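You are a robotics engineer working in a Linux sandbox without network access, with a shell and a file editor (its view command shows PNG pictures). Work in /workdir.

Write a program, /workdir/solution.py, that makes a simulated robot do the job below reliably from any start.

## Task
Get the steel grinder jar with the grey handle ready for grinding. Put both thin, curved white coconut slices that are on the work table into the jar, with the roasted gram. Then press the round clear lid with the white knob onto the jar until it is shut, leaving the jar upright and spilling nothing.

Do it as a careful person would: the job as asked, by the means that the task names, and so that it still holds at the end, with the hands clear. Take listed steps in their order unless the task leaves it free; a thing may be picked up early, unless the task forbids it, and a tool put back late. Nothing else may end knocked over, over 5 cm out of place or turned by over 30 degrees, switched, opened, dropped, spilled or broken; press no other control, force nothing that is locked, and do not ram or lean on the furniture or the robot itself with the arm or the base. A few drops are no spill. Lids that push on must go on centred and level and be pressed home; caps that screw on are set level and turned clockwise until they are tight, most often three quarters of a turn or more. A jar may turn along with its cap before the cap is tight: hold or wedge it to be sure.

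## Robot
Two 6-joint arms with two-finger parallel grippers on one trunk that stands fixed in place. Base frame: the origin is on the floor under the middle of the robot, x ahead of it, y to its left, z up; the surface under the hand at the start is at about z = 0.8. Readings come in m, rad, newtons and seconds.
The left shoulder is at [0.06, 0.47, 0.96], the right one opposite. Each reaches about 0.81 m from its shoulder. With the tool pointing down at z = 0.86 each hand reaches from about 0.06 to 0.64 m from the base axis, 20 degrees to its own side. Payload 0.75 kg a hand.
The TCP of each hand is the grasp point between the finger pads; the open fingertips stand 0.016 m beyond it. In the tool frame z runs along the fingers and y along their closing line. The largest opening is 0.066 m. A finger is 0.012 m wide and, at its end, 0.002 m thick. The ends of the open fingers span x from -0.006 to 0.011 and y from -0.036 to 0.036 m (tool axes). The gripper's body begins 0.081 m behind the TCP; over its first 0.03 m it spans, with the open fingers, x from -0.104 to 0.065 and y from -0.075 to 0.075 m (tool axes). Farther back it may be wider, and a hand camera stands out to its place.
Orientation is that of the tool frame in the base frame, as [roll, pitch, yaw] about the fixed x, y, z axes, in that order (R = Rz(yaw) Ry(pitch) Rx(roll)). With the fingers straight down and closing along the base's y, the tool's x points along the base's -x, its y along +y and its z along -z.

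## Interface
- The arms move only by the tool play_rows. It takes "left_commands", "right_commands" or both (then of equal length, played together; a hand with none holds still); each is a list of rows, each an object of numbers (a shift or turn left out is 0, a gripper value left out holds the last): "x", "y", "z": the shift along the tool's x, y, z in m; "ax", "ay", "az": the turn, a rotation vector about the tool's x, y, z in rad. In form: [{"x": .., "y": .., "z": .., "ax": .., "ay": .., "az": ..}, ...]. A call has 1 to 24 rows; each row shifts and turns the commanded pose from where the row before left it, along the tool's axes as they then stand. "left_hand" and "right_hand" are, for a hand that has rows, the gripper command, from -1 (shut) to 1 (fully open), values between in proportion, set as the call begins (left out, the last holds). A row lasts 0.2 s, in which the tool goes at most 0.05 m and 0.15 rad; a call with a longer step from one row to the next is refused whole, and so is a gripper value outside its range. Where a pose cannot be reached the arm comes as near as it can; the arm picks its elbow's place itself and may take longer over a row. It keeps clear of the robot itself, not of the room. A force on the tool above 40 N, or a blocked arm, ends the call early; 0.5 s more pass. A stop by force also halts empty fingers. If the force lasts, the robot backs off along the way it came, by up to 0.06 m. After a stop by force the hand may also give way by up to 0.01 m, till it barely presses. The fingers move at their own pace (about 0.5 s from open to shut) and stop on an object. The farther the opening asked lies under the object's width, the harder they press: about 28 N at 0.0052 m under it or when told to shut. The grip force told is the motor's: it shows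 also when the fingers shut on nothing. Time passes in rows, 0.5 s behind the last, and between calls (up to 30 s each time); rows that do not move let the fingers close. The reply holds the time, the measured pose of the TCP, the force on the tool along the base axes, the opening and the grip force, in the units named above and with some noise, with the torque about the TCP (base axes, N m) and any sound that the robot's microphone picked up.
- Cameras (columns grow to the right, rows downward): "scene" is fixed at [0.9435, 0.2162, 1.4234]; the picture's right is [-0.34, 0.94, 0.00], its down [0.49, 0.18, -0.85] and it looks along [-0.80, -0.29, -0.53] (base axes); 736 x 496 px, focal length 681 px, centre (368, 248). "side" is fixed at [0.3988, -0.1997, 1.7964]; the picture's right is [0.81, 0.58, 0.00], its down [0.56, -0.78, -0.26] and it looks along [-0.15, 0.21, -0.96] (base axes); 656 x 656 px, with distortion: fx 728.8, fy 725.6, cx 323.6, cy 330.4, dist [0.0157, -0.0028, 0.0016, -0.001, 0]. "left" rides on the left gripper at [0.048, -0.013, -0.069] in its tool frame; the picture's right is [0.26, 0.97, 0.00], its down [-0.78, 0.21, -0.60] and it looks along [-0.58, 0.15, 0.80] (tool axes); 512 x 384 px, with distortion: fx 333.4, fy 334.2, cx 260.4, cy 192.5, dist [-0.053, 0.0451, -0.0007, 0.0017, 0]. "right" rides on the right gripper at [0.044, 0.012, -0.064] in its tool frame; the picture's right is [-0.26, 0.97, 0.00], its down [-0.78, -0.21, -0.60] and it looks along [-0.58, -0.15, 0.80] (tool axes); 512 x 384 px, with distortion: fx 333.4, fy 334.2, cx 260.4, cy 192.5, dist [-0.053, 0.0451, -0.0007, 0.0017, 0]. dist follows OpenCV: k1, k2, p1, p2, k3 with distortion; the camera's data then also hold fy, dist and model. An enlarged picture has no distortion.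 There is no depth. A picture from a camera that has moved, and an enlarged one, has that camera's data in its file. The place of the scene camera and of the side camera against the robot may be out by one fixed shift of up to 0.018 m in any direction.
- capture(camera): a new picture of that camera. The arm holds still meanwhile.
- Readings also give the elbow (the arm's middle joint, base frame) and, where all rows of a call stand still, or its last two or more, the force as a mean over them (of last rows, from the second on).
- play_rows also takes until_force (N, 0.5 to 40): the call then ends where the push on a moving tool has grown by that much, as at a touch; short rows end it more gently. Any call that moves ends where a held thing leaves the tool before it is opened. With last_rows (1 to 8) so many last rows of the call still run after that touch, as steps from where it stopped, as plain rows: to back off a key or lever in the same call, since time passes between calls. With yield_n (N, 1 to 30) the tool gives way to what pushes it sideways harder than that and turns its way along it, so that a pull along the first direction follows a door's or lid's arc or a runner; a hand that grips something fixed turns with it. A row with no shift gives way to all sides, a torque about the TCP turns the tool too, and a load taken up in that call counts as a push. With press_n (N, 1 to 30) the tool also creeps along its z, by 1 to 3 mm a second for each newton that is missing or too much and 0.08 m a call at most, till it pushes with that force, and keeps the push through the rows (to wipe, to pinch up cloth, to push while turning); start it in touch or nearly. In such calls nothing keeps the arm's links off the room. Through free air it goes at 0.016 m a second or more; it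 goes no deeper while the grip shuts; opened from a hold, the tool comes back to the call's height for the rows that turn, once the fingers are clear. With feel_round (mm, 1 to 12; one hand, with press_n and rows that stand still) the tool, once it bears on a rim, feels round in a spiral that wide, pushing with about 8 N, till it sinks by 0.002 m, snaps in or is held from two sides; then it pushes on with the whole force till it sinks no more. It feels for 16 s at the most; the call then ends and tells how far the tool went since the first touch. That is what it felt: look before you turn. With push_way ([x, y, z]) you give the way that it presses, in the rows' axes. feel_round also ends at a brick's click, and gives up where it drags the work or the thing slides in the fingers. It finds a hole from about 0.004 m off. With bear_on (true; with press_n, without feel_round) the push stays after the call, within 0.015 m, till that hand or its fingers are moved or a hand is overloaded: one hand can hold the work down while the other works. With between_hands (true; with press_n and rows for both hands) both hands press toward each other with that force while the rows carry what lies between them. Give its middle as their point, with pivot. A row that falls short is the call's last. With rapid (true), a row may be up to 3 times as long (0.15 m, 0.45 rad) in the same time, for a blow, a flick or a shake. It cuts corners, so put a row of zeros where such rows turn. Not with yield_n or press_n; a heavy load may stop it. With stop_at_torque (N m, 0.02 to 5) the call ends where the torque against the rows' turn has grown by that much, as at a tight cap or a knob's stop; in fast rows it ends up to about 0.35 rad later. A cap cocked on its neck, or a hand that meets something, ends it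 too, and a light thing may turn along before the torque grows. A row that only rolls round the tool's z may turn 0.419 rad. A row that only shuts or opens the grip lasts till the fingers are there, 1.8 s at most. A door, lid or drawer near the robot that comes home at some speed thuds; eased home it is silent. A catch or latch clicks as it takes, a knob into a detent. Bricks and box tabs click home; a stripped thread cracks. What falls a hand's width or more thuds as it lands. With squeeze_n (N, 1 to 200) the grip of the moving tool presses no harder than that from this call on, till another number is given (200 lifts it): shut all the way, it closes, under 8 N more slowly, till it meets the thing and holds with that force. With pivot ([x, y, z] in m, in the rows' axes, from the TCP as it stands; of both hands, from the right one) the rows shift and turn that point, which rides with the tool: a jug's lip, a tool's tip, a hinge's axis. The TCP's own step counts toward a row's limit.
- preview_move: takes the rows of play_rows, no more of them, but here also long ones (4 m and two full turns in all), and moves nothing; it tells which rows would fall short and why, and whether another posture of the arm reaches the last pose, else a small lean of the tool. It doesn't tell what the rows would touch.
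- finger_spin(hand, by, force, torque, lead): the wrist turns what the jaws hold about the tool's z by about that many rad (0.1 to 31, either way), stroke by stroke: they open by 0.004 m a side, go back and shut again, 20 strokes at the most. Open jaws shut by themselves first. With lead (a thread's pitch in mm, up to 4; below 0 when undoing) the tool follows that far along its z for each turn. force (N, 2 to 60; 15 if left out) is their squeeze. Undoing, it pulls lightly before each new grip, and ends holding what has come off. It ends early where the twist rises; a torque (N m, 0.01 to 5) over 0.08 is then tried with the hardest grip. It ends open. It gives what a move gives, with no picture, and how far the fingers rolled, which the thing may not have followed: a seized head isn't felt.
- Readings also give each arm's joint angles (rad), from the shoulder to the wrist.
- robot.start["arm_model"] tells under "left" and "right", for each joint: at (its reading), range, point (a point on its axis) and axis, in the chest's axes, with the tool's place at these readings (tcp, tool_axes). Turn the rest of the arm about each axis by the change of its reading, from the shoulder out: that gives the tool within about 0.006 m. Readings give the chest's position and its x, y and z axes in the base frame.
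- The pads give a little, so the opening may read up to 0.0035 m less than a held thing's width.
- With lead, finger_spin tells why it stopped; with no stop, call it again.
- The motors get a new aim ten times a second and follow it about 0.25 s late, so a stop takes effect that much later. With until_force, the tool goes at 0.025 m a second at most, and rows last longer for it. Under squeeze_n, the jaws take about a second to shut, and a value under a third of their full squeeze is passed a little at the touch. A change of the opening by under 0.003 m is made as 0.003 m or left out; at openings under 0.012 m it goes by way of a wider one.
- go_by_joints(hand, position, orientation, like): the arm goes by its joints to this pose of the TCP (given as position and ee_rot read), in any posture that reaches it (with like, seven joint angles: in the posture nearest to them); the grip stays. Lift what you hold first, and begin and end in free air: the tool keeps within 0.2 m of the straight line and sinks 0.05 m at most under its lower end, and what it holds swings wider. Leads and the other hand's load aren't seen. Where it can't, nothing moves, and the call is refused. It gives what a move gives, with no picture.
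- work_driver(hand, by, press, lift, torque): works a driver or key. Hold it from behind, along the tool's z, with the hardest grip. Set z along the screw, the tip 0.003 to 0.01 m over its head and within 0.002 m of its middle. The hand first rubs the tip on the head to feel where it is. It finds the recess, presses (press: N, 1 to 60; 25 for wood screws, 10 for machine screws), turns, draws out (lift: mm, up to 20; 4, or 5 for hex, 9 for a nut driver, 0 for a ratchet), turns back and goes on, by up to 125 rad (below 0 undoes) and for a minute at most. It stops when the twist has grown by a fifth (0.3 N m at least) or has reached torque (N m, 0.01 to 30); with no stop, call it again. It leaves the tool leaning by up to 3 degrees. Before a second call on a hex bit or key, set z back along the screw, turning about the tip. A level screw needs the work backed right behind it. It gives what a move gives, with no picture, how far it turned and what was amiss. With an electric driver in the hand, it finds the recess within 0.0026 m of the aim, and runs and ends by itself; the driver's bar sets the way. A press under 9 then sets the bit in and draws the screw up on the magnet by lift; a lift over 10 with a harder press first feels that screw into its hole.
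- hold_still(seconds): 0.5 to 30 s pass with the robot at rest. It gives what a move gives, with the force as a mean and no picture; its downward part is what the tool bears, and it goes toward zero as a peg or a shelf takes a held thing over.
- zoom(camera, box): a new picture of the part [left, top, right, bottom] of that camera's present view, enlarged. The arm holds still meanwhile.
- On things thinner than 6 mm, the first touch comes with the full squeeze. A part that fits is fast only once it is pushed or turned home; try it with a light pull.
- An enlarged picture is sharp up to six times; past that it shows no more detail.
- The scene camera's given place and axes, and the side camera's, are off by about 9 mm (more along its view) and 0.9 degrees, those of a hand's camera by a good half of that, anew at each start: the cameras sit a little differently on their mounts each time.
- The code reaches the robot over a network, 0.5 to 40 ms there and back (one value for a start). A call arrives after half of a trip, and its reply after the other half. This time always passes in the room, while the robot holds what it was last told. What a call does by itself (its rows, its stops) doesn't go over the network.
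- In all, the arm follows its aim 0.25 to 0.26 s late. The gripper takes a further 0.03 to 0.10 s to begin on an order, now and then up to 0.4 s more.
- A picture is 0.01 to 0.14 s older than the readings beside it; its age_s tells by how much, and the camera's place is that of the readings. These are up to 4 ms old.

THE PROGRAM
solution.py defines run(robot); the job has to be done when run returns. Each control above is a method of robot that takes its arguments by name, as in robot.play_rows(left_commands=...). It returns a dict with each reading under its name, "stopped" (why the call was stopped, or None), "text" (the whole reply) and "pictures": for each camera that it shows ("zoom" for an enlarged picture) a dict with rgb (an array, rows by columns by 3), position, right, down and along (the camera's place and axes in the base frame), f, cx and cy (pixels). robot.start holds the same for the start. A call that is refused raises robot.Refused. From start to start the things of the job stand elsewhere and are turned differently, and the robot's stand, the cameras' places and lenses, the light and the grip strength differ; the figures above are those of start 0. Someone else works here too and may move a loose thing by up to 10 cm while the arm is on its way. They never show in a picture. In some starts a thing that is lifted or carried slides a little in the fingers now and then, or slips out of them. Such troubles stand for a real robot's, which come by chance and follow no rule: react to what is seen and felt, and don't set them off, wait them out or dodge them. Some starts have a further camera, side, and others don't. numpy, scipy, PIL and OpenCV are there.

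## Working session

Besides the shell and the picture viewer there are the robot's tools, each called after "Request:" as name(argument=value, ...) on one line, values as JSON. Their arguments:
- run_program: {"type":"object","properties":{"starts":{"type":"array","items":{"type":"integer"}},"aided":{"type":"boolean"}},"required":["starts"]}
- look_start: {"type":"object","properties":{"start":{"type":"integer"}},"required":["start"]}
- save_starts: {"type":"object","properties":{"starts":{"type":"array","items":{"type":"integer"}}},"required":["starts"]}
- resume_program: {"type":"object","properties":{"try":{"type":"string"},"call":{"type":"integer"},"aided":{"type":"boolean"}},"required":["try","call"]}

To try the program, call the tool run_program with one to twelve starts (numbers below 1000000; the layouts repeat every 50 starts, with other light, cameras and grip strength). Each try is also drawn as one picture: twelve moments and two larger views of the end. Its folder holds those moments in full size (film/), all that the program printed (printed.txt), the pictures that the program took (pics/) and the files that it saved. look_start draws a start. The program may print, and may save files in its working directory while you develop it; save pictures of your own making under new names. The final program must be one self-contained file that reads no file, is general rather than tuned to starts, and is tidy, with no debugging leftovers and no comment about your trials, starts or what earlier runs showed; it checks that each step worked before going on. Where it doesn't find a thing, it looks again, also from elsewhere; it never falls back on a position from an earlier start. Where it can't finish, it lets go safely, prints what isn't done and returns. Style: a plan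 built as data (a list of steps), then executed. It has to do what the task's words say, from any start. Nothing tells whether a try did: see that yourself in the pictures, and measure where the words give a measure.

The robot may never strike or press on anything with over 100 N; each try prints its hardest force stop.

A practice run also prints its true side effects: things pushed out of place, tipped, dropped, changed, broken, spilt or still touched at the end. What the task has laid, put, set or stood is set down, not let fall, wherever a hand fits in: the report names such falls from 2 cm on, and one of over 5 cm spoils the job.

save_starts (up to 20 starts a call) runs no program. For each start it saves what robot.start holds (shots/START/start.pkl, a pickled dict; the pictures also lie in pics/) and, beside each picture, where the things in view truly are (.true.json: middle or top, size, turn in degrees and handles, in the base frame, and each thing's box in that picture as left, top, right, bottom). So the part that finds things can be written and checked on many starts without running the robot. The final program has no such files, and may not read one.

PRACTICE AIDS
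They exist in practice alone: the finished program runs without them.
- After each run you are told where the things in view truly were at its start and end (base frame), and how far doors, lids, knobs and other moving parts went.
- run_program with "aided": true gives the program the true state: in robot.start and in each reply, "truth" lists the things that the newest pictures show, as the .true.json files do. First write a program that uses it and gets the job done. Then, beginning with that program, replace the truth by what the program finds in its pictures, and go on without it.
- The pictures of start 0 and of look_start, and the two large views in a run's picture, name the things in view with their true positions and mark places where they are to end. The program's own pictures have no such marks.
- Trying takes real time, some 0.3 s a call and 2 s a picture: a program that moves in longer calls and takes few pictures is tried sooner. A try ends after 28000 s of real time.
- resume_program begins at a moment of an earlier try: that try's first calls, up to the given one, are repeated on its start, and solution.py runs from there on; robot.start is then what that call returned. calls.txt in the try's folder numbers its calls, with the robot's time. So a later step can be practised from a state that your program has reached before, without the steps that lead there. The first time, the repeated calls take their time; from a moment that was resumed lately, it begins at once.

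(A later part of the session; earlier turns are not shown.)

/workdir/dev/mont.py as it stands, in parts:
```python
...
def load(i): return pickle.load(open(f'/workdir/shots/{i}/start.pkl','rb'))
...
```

View /workdir/dev/a.png

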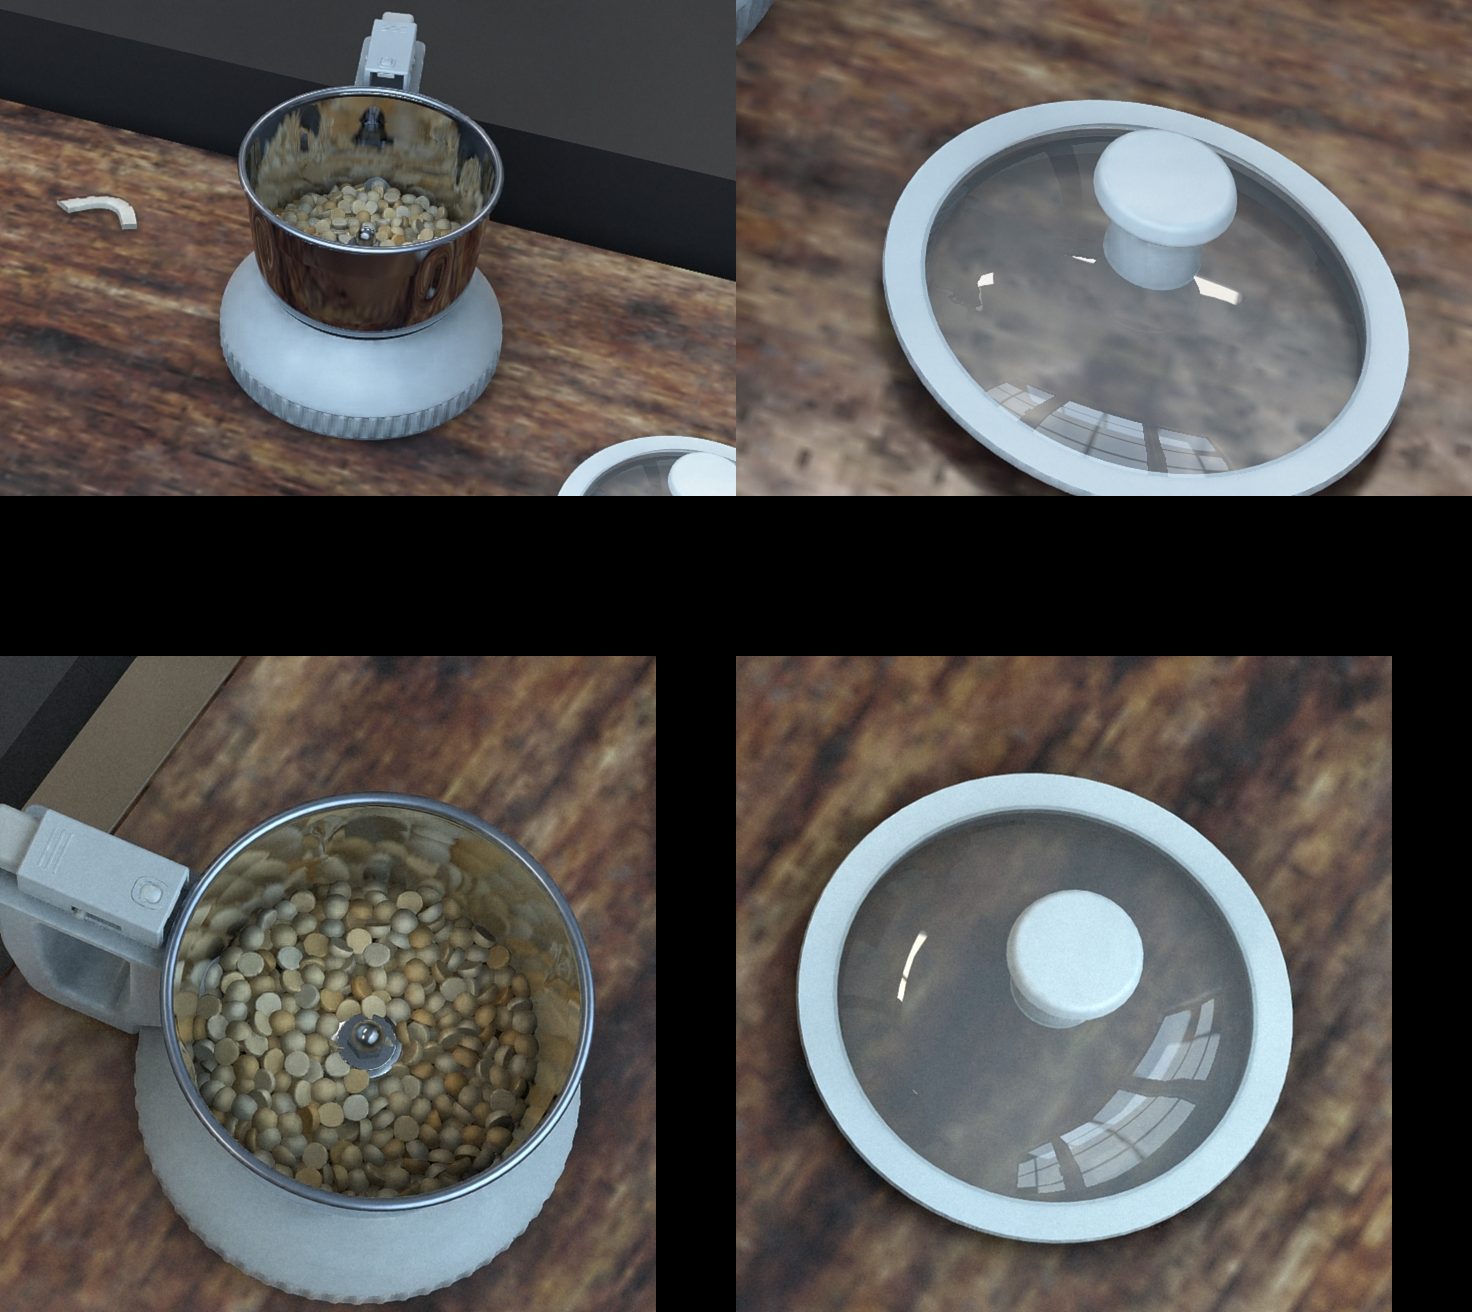

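View /workdir/dev/b.png

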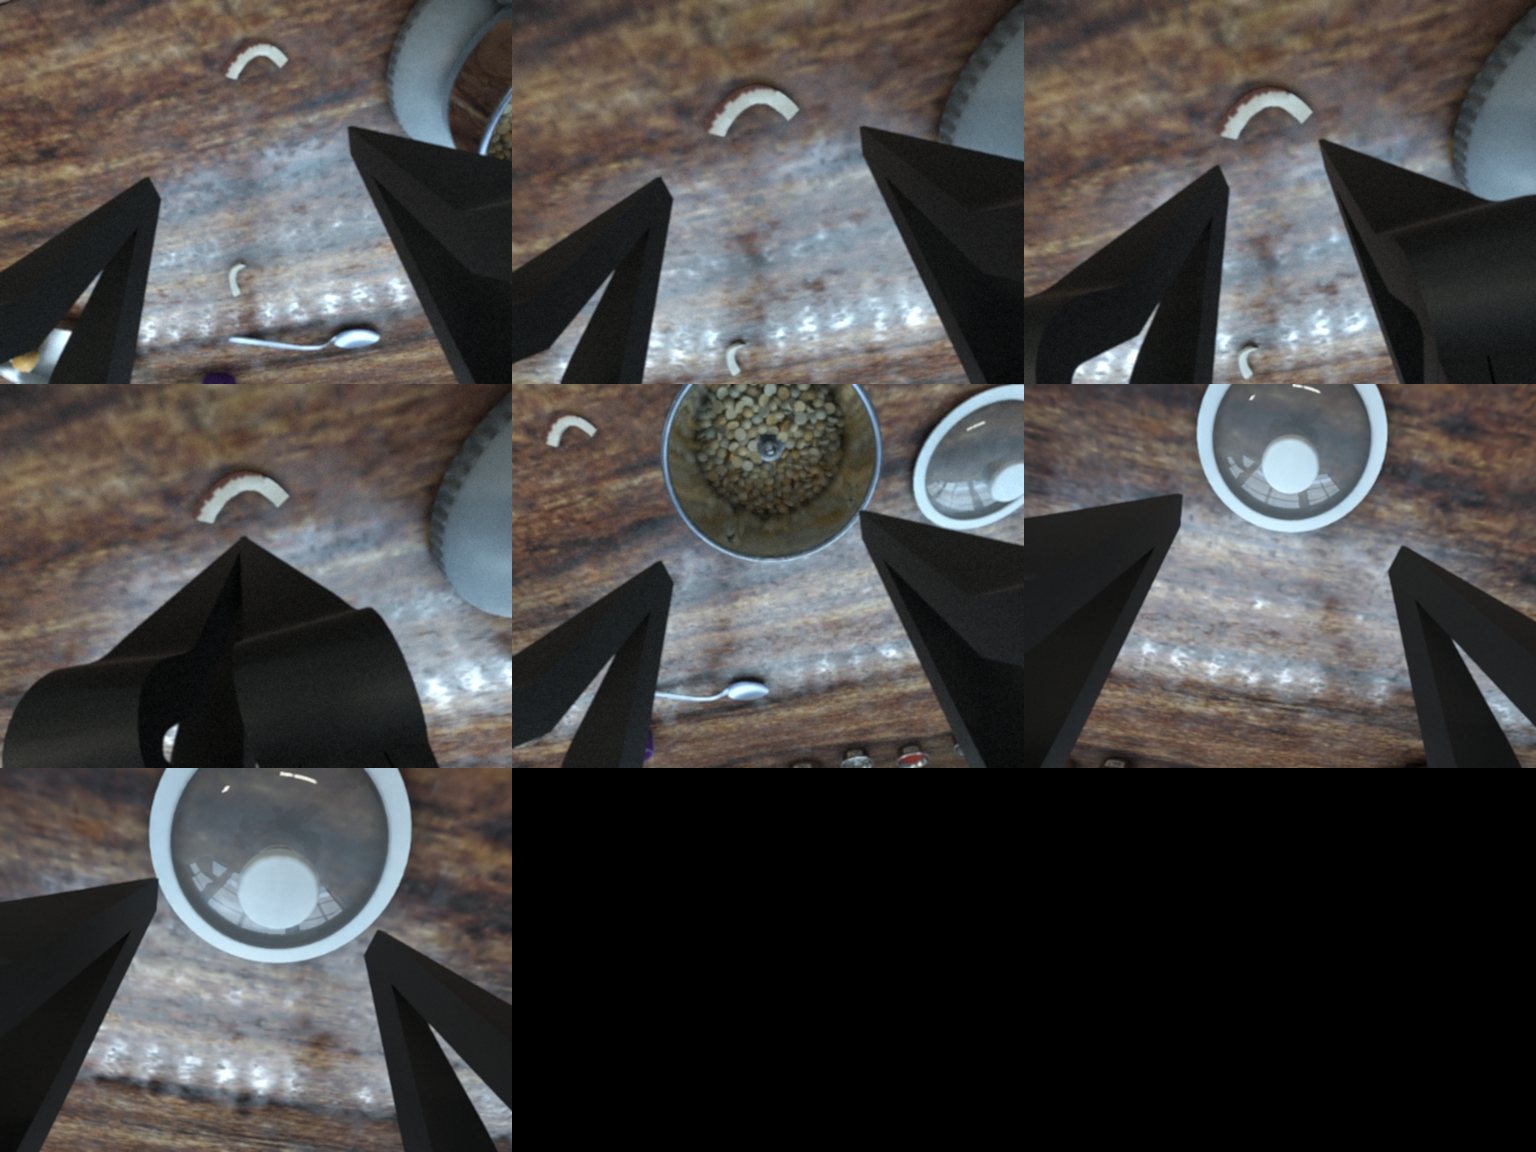

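```bash
cd /workdir && cat > dev/base.py <<'E'
import numpy as np, pickle, cv2
from scipy.spatial.transform import Rotation as Rot
def proj(p,X):
    d=np.asarray(X)-p['position']; z=d@p['along']
    return np.array([p['cx']+p['f']*(d@p['right'])/z, p['cy']+p['f']*(d@p['down'])/z])
def pose(r,h): return np.array(r[h+'_position']), Rot.from_euler('xyz',r[h+'_ee_rot']).as_matrix()
def rows(p0,R0,p1,R1,step=0.04):
    rv=Rot.from_matrix(R0.T@R1).as_rotvec()
    n=int(max(1,np.ceil(np.linalg.norm(p1-p0)/step),np.ceil(np.linalg.norm(rv)/0.14)))
    out=[];R=R0
    for i in range(n):
        d=R.T@(p1-p0)/n
        out.append(dict(x=d[0],y=d[1],z=d[2],ax=rv[0]/n,ay=rv[1]/n,az=rv[2]/n))
        R=R@Rot.from_rotvec(rv/n).as_matrix()
    return [{k:float(v) for k,v in r.items()} for r in out]
DOWN=np.diag([-1.,1,-1])
def down(yaw): return Rot.from_euler('z',yaw,degrees=True).as_matrix()@DOWN
class Rig:
    def __init__(s,robot):
        s.robot=robot; s.cmd={h:pose(robot.start,h) for h in('left','right')}; s.log=[('start',None,robot.start)]; s.last=robot.start
    def go(s,h,p,R=DOWN,step=0.04,still=0,**k):
        p=np.array(p,float); rr=rows(*s.cmd[h],p,R,step)+[{}]*still
        for i in range(0,len(rr),24):
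            r=s.robot.play_rows(**{h+'_commands':rr[i:i+24]},**k)
        s.cmd[h]=(p,R); s.last=r
        s.log.append(('go',(h,p,R),r))
        if r['stopped']: print('STOP',r['stopped'])
        return r
    def hold(s,t):
        r=s.robot.hold_still(seconds=t); s.log.append(('hold',None,r)); s.last=r; return r
    def cap(s,c):
        r=s.robot.capture(camera=c); s.log.append(('cap',c,r)); return r['pictures'][c]
    def zoom(s,c,box):
        r=s.robot.zoom(camera=c,box=[int(b) for b in box]); s.log.append(('zoom',c,r)); return r['pictures']['zoom']
    def save(s): pickle.dump(s.log,open('log.pkl','wb'))
E
cat > dev/e2.py <<'E'
def run(robot):
    g=Rig(robot); rng=np.random.default_rng(0)
    g.go('left',[0.27,0.5,1.1]); g.go('right',[0.27,-0.5,1.1])
    g.cap('scene'); g.cap('side')
    for h,sg in(('right',-1),('left',1)):
        pts=[(0.30,0.25,1.05,0),(0.38,0.25,1.05,0),(0.30,0.15,1.05,0),(0.38,0.12,1.0,0),(0.32,0.0,1.03,0),(0.40,-0.05,1.03,0),(0.32,0.0,1.0,0),(0.32,0.2,1.0,0),
             (0.35,0.2,0.92,0),(0.35,0.2,0.97,0),(0.35,0.2,0.92,0),(0.35,0.2,0.92,30),(0.35,0.2,0.92,60),(0.35,0.2,0.92,90),(0.35,0.2,0.92,0),(0.35,0.2,0.92,-45),(0.35,0.2,0.92,-90),(0.35,0.2,0.92,0),
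             (0.45,0.2,0.92,0),(0.40,0.2,0.92,0),(0.40,0.3,0.92,0),(0.40,0.2,0.92,0),(0.28,0.2,0.92,0),(0.28,0.2,0.88,0)]
        for x,y,z,a in pts:
            g.go(h,[x,sg*y,z],down(a),still=2); g.cap(h)
        p0=np.array([0.35,sg*0.2,1.0]); g.go(h,p0)
        for i in range(40):
            sc=[0.003,0.01,0.03][i%3]
            g.go(h,p0+rng.normal(size=3)*sc, Rot.from_rotvec(rng.normal(size=3)*sc*2).as_matrix()@DOWN)
            if i%5==0: g.hold(0.5); g.hold(1); g.hold(2)
        g.go(h,[0.27,sg*0.5,1.1])
    g.save()
E
cat dev/base.py dev/e2.py > solution.py
```

```text
(no output)
```

Request:
run_program(starts=[0,4], aided=true)

```text
start 0: the program ran to its end; ended at 246 s after 232 calls; force stops 0; side effects: none; picture: runs/004_start0/film.png
truly, at the start (base frame, m): coconut slice middle [0.488, -0.195, 0.803], turned -31.0 degrees; grinder jar middle [0.295, 0.026, 0.856], turned 11.0 degrees; coconut slice middle [0.281, -0.123, 0.803], turned 107.0 degrees; lid latch middle [0.223, 0.012, 0.904], slid to 0.0 (shut 0.0, open 0.009); jar spindle middle [0.317, 0.03, 0.831], turned to -0.0 degrees (shut 0.0, open 360.0); grinder jar lid middle [0.39, 0.2, 0.823], turned -90.0 degrees
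truly, at the end (base frame, m): coconut slice middle [0.488, -0.195, 0.803], turned -31.0 degrees; grinder jar middle [0.295, 0.026, 0.856], turned 11.0 degrees; coconut slice middle [0.281, -0.123, 0.803], turned 107.0 degrees
truly, parts that move: lid latch slides from 0 (shut) to 9 (open) mm: 0 at the start, 0 to 0 on the way, 0 at the end; jar spindle turns from 0 (shut) to 360 (open) degrees: -0 at the start, -0 to -0 on the way, -0 at the end

start 4: the program ran to its end; ended at 249 s after 232 calls; force stops 0; side effects: none; picture: runs/004_start4/film.png
truly, at the start (base frame, m): coconut slice middle [0.469, -0.041, 0.803], turned -49.0 degrees; grinder jar middle [0.291, 0.013, 0.856], turned 177.0 degrees; coconut slice middle [0.25, -0.143, 0.803], turned -125.0 degrees; lid latch middle [0.364, 0.009, 0.904], slid to 0.0 (shut 0.0, open 0.009); jar spindle middle [0.268, 0.014, 0.831], turned to -0.0 degrees (shut 0.0, open 360.0); grinder jar lid middle [0.39, 0.2, 0.823], turned -90.0 degrees
truly, at the end (base frame, m): coconut slice middle [0.469, -0.041, 0.803], turned -49.0 degrees; grinder jar middle [0.291, 0.013, 0.856], turned 177.0 degrees; coconut slice middle [0.25, -0.143, 0.803], turned -125.0 degrees
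truly, parts that move: lid latch slides from 0 (shut) to 9 (open) mm: 0 at the start, 0 to 0 on the way, 0 at the end; jar spindle turns from 0 (shut) to 360 (open) degrees: -0 at the start, -0 to -0 on the way, -0 at the end
```

```bash
cd /workdir && cat > dev/kin.py <<'E'
import numpy as np
from scipy.spatial.transform import Rotation as Rot
J6=[0,1,3,4,5,6]
class Kin:
    def __init__(s,start,h):
        m=start['arm_model'][h]; c=np.array(start['chest position'])
        s.at=np.array(m['at'])[J6]; s.pt=np.array(m['point'])[J6]+c; s.ax=np.array(m['axis'])[J6]; s.ax/=np.linalg.norm(s.ax,axis=1)[:,None]
        s.tcp=np.array(m['tcp'])+c; s.R=Rot.from_matrix(np.array(m['tool_axes']).T).as_matrix()
    def fk(s,q):
        R=np.eye(3); t=np.zeros(3); A=[];P=[]
        for a,p,d in zip(s.ax,s.pt,q-s.at):
            A.append(R@a); P.append(R@p+t)
            Q=Rot.from_rotvec(a*d).as_matrix(); t=t+R@(p-Q@p); R=R@Q
        x=R@s.tcp+t; A=np.array(A)
        J=np.vstack([np.cross(A,x-np.array(P)).T,A.T])
        return x,R@s.R,J
    def ik(s,p,R,q):
        q=np.array(q,float)
        for _ in range(30):
            x,Q,J=s.fk(q); e=np.r_[p-x,Rot.from_matrix(R@Q.T).as_rotvec()]
            if np.abs(e).max()<1e-7: break
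            d=np.linalg.solve(J,e); q+=d*min(1,0.4/np.abs(d).max())
        return q
E
python3 - <<'E'
import sys; sys.path.insert(0,'/workdir/dev')
from base import *; from kin import *
np.set_printoptions(linewidth=200,suppress=True,precision=1)
for st in (0,):
  L=pickle.load(open(f'/workdir/runs/004_start{st}/log.pkl','rb'))
  K={h:Kin(L[0][2],h) for h in('left','right')}
  qp={}; n=0
  for k,a,r in L:
    if k=='go': h,p,R=a
    elif k!='hold': continue
    if h!='right': continue
    q=np.array(r[h+'_joint angles'])[J6]; x,Q=pose(r,h); xf,Qf,J=K[h].fk(q)
    qm=K[h].ik(x,Q,q); qc=K[h].ik(p,R,q)
    tau=J.T@np.r_[r[h+'_wrist_force'],r[h+'_ft_torque']]
    n+=1
    if n<52: print(k[:2],'fk',(xf-x)*1e3,'lag',(qc-qm)*1e3,'mv',(qm-qp.get(h,qm))*1e3,'tau',np.round(tau*10,0))
    qp[h]=qm
E
```

```text
go fk [ 0.  -0.1  0.3] lag [ 14.8  -7.3  -2.9 -14.4   0.9  16.2] mv [0. 0. 0. 0. 0. 0.] tau [ -0.   1. -20.   0. -16.   0.]
go fk [-0.1  0.3  0.3] lag [  5.3  14.5 -12.7  -6.   -3.1   6.1] mv [ 893.3  342.3 -151.4   -7.8 -199.3  893.9] tau [-3. 11. 49. -2. 30. -0.]
go fk [0.2 0.7 0.1] lag [ -0.9  14.5 -15.   -8.2   3.7   0.8] mv [-133.4  208.1 -245.6    2.1   33.  -134.2] tau [ 2. 13. 52.  1. 28.  0.]
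go fk [ 0.2 -0.3  0.3] lag [ 3.  12.9 -9.2 -4.   1.5  2.4] mv [321.1  41.5 -58.3  -4.1  14.6 323.4] tau [-1. 13. 55. -0. 31. -1.]
go fk [-0.1  0.   0.5] lag [-1.1  9.7 -5.9 -4.1 -6.7 -0.6] mv [ -93.   277.2 -236.6    0.1  -32.3  -94.2] tau [ 3. 16. 59.  2. 43.  0.]
go fk [ 0.1  0.1 -0. ] lag [  4.1 -17.4  49.6  -0.8 -30.8   4.3] mv [ 230.2  400.2 -804.7   -3.1  399.9  230.8] tau [-3. 29. 47. -0. 48. -1.]
go fk [ 0.1 -0.1  0.2] lag [-69.6  43.2  32.9  -1.1 -74.8 -68.6] mv [   0.1  107.  -209.2    0.1  102.2   -0.7] tau [  0. -11.   0.   1.  12.  -0.]
go fk [ 0.3 -0.2 -0.1] lag [ -89.   323.3 -588.9   -0.2  238.6  -90.3] mv [  93.  -516.8 1079.2   -0.8 -534.1   95.2] tau [ -2.  -8. -62.  -1. -44.  -0.]
go fk [-0.3 -0.  -0.2] lag [ -68.6  263.9 -309.4   -1.9   36.8  -68.5] mv [-281.8 -587.   728.1    1.5 -159.1 -283.3] tau [  2.  -1. -48.   0. -30.  -0.]
go fk [-0.1 -0.  -0.1] lag [ -51.9  276.4 -339.6   -3.4   82.   -48.6] mv [ -71.2  131.9  114.5    1.6 -273.9  -74.6] tau [  4. -18. -20.   2.  -0.  -0.]
go fk [ 0.  -0.3 -0.4] lag [ -50.   257.8 -349.    -5.2   68.9  -48.7] mv [ -2.  -35.5 -91.4   1.7 168.1   0.2] tau [ 4. 25. 21.  2. -5.  0.]
go fk [0.  0.  0.1] lag [ -47.8  275.7 -339.6   -5.9   83.4  -46.5] mv [  -2.2   36.2   91.4    0.7 -169.4   -2.3] tau [ -2. -19. -19.  -2.   1.  -0.]
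go fk [-0.1 -0.2 -0.3] lag [ -48.4  272.4 -340.9   -7.2   84.9  -49.9] mv [   0.7    3.4    1.3    1.    -1.3 -519.9] tau [ 1. -5. 11.  1.  7.  0.]
go fk [0.4 0.3 0.2] lag [ -49.8  272.5 -342.6   -7.    88.1  -53.1] mv [   1.4   -0.2    1.7   -0.7   -3.2 -520.2] tau [ -4. -16. -26.  -1.  -5.   1.]
go fk [ 0.1  0.2 -0. ] lag [ -51.1  272.  -343.4   -5.5   88.9  -58.8] mv [   1.4    0.5    1.    -1.9   -1.1 -517.7] tau [ -3.  -9. -17.  -0.  -5.   1.]
go fk [0.6 0.1 0.2] lag [ -50.8  271.2 -343.3   -4.3   83.2  -50.3] mv [  -0.5    0.9   -0.3    0.1    5.9 1561.5] tau [ -2. -10.  -7.   0.   3.   0.]
go fk [ 0.2 -0.3 -0.1] lag [ -51.3  272.4 -345.8   -3.3   90.   -40.9] mv [  0.4  -1.3   2.6  -0.7  -7.5 775.8] tau [  0. -11. -20.  -1.  -4.  -0.]
go fk [-0.2  0.3  0.6] lag [ -50.8  268.7 -344.1   -5.9   90.   -40.8] mv [ -0.6   3.5  -1.4   2.3  -0.6 785.4] tau [  2. -11. -21.   0.  -4.  -1.]
go fk [0.2 0.3 0.8] lag [ -51.1  269.5 -345.8   -5.    91.   -56.2] mv [    0.4    -0.5     1.3    -0.9     0.2 -1555.2] tau [-2. -4.  3.  0.  1.  1.]
go fk [-0.3  0.3  0.4] lag [ -11.   294.3 -441.8   -7.6  156.    -7.1] mv [-184.2  220.  -283.3    2.5   69.5 -193.1] tau [ 4. 13. 51.  1. 26. -0.]
go fk [0.1 0.1 0.3] lag [ -25.5  244.1 -374.7   -5.3  116.3  -22.4] mv [ 80.1 -79.3 139.7  -2.3 -37.5  80.8] tau [ -5.  -0. -49.  -3. -29.  -0.]
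go fk [0.2 0.4 0.1] lag [  33.   251.3 -335.1  -11.3   70.7   38.1] mv [-266.  -170.4  200.9    5.9  -31.6 -268. ] tau [  7.   2. -44.   3. -26.  -0.]
go fk [0.6 0.  0.3] lag [ -24.9  279.9 -394.8   -8.8  125.3  -22.4] mv [ 265.4  134.7 -180.8   -2.4   22.6  268. ] tau [-4.  7. 45. -2. 22.  0.]
go fk [ 0.1  0.1 -0. ] lag [-105.9  243.9 -294.    -1.7   44.9 -106.7] mv [ 296.9 -222.1  267.6   -6.9  -30.1  300. ] tau [ -2.  -1. -47.  -1. -29.   0.]
go fk [0.2 0.3 0.3] lag [-106.4  256.2 -302.5   -0.9   69.4 -107.3] mv [   0.5   56.1   71.1   -0.8 -155.4    0.6] tau [ -6. -17. -19.  -2.   0.   0.]
go fk [0.3 0.  0.3] lag [ -57.   279.2 -356.7   -2.7   70.1  -56.7] mv [-186.8  -23.7 -379.3    1.6  433.5 -187.6] tau [ 2. 17. 24.  1.  3.  0.]
go fk [ 0.1 -0.2 -0.1] lag [ -54.5  275.8 -348.5   -4.4   59.7  -56.1] mv [ -3.    0.6 -10.9   0.   13.1  -3. ] tau [ 3. 21. 27.  1.  1.  0.]
ho fk [ 0.  -0.1 -0.2] lag [ -55.2  276.3 -347.7   -3.    59.7  -57.2] mv [ 0.7 -0.5 -0.8 -1.5 -0.   1. ] tau [ 6. 20. 26.  3.  1.  0.]
ho fk [-0.4 -0.1 -0.5] lag [ -53.4  276.6 -346.9   -4.4   60.2  -55. ] mv [-1.8 -0.3 -0.8  1.4 -0.4 -2.1] tau [ 3. 17. 18.  2. -2.  0.]
ho fk [-0.2 -0.1 -0.4] lag [ -53.8  277.4 -346.1   -4.3   61.3  -56.7] mv [ 0.5 -0.8 -0.8 -0.  -1.2  1.7] tau [ 1. 13. 14.  1. -1.  0.]
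go fk [-0.2 -0.5 -0.5] lag [ -46.7  298.4 -370.    -9.5   77.8  -49.9] mv [  1.7  43.8 -34.1 -20.4 -12.    7.5] tau [-6.  9. 43. -2. 26. -0.]
go fk [ 0.1  0.1 -0.1] lag [-104.6  248.1 -276.7  -10.6   13.5 -106.2] mv [ 204.9 -140.2  261.7  -26.9  -93.5  236.2] tau [  1.  -1. -43.   0. -24.   0.]
go fk [ 0.  -0.2  0.3] lag [ -56.4  301.1 -358.8   -0.4   67.5  -57.5] mv [-201.6   80.2 -217.    48.4   88.3 -241.2] tau [ 5. 11. 47.  2. 22.  0.]
go fk [-0.   0.3  0.4] lag [ -51.9  300.4 -364.3   -7.2   72.6  -56.3] mv [-10.2  27.9  -7.5 -16.5  -5.1  -5.1] tau [ 4. 11. 47.  4. 27.  1.]
go fk [ 0.1 -0.1 -0.1] lag [ -61.1  265.2 -306.9    3.6   35.6  -63.7] mv [ 38.9 -86.7  93.7  42.3 -11.1   9.5] tau [ -2.  -1. -45.  -1. -25.  -0.]
ho fk [-0.3  0.2 -0.4] lag [ -63.5  267.4 -308.1    3.7   34.6  -66.1] mv [ 2.4 -2.2  1.1 -0.   1.   2.4] tau [ -5.   1. -42.  -4. -26.  -1.]
ho fk [0.1 0.5 0.2] lag [ -63.8  268.1 -309.     3.7   34.9  -66.4] mv [ 0.3 -0.6  0.9  0.  -0.3  0.3] tau [ -5.   1. -39.  -5. -24.  -1.]
ho fk [0.2 0.3 0.2] lag [ -64.6  268.5 -310.5    3.7   36.   -67.1] mv [ 0.8 -0.4  1.4  0.  -1.   0.8] tau [ -2.   1. -37.  -2. -24.  -1.]
go fk [-0.   0.2  0.1] lag [ -54.3  303.3 -353.    -6.8   62.   -50.1] mv [-34.2  40.8 -79.4 -21.2  21.8 -22. ] tau [ 4. 10. 47.  4. 22.  1.]
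go fk [0.  0.2 0.2] lag [ -45.8  304.8 -378.2   -3.5   87.1  -43.6] mv [-25.8  79.3 -85.6   9.6  42.7 -55.3] tau [ 1.  9. 47. -1. 22.  0.]
go fk [ 0.  -0.   0.1] lag [ -38.6  325.2 -461.2   -8.2  144.3  -45.9] mv [  14.3  177.6 -237.3  -63.6   87.5   24.6] tau [-4. 13. 50. -0. 25. -0.]
go fk [-0.1  0.  -0.4] lag [ -48.4  261.9 -328.2   -1.6   56.5  -47.7] mv [  13.5 -213.5  299.2   45.4 -124.1   49.9] tau [ -2.  -2. -42.  -3. -23.  -1.]
go fk [ 0.2 -0.3  0.1] lag [ -50.7  269.4 -346.9   -7.    58.9  -47.8] mv [-20.5 -32.2  -3.2   4.4  63.7 -21.5] tau [ 2. 24. 20.  2. -6.  0.]
ho fk [0.1 0.1 0. ] lag [ -49.8  271.  -345.1   -6.9   55.6  -46.9] mv [-0.9 -1.6 -1.8 -0.   3.4 -0.9] tau [ 3. 24. 15.  2. -9.  0.]
ho fk [-0.2 -0.1  0. ] lag [ -49.8  271.8 -343.9   -6.2   55.6  -47.1] mv [ 0.  -0.8 -1.2 -0.7 -0.1  0.2] tau [ 3. 21. 12.  2. -9.  0.]
ho fk [ 0.2 -0.2 -0.3] lag [ -50.5  273.1 -342.1   -6.9   54.7  -47.7] mv [ 0.7 -1.3 -1.8  0.7  0.9  0.6] tau [  4.  18.   5.   2. -11.  -0.]
go fk [ 0.2  0.3 -0. ] lag [ -44.6  330.1 -471.9  -15.6  148.6  -61.2] mv [  40.5  260.5 -329.3  -82.4  129.7    6.8] tau [-8. 11. 48. -1. 25.  0.]
go fk [-0.1 -0.4 -0.3] lag [ -57.3  260.  -331.6    0.3   58.   -52.9] mv [ -24.9 -208.4  307.4   69.4 -169.6   -2.8] tau [  7.   1. -43.   3. -26.  -0.]
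go fk [ 0.4 -0.1 -0.1] lag [ -56.8  297.4 -369.5   -6.6   77.8  -54.2] mv [ 45.6   9.3 -13.6   1.2 -13.6  75.7] tau [-5. 12. 49. -2. 26. -0.]
go fk [0.4 0.3 0.1] lag [ -79.6  254.5 -295.7    5.8   26.7  -85.7] mv [  73.9 -113.4   80.9   24.9  -38.2  -46.9] tau [ -5.   0. -43.  -4. -25.   0.]
go fk [0.2 0.  0.6] lag [ -57.8  295.9 -353.9   -6.1   70.4  -54.2] mv [-103.4   78.2  -35.7  -13.2   21.7  -13.4] tau [ 3. 11. 47.  3. 21.  1.]
```

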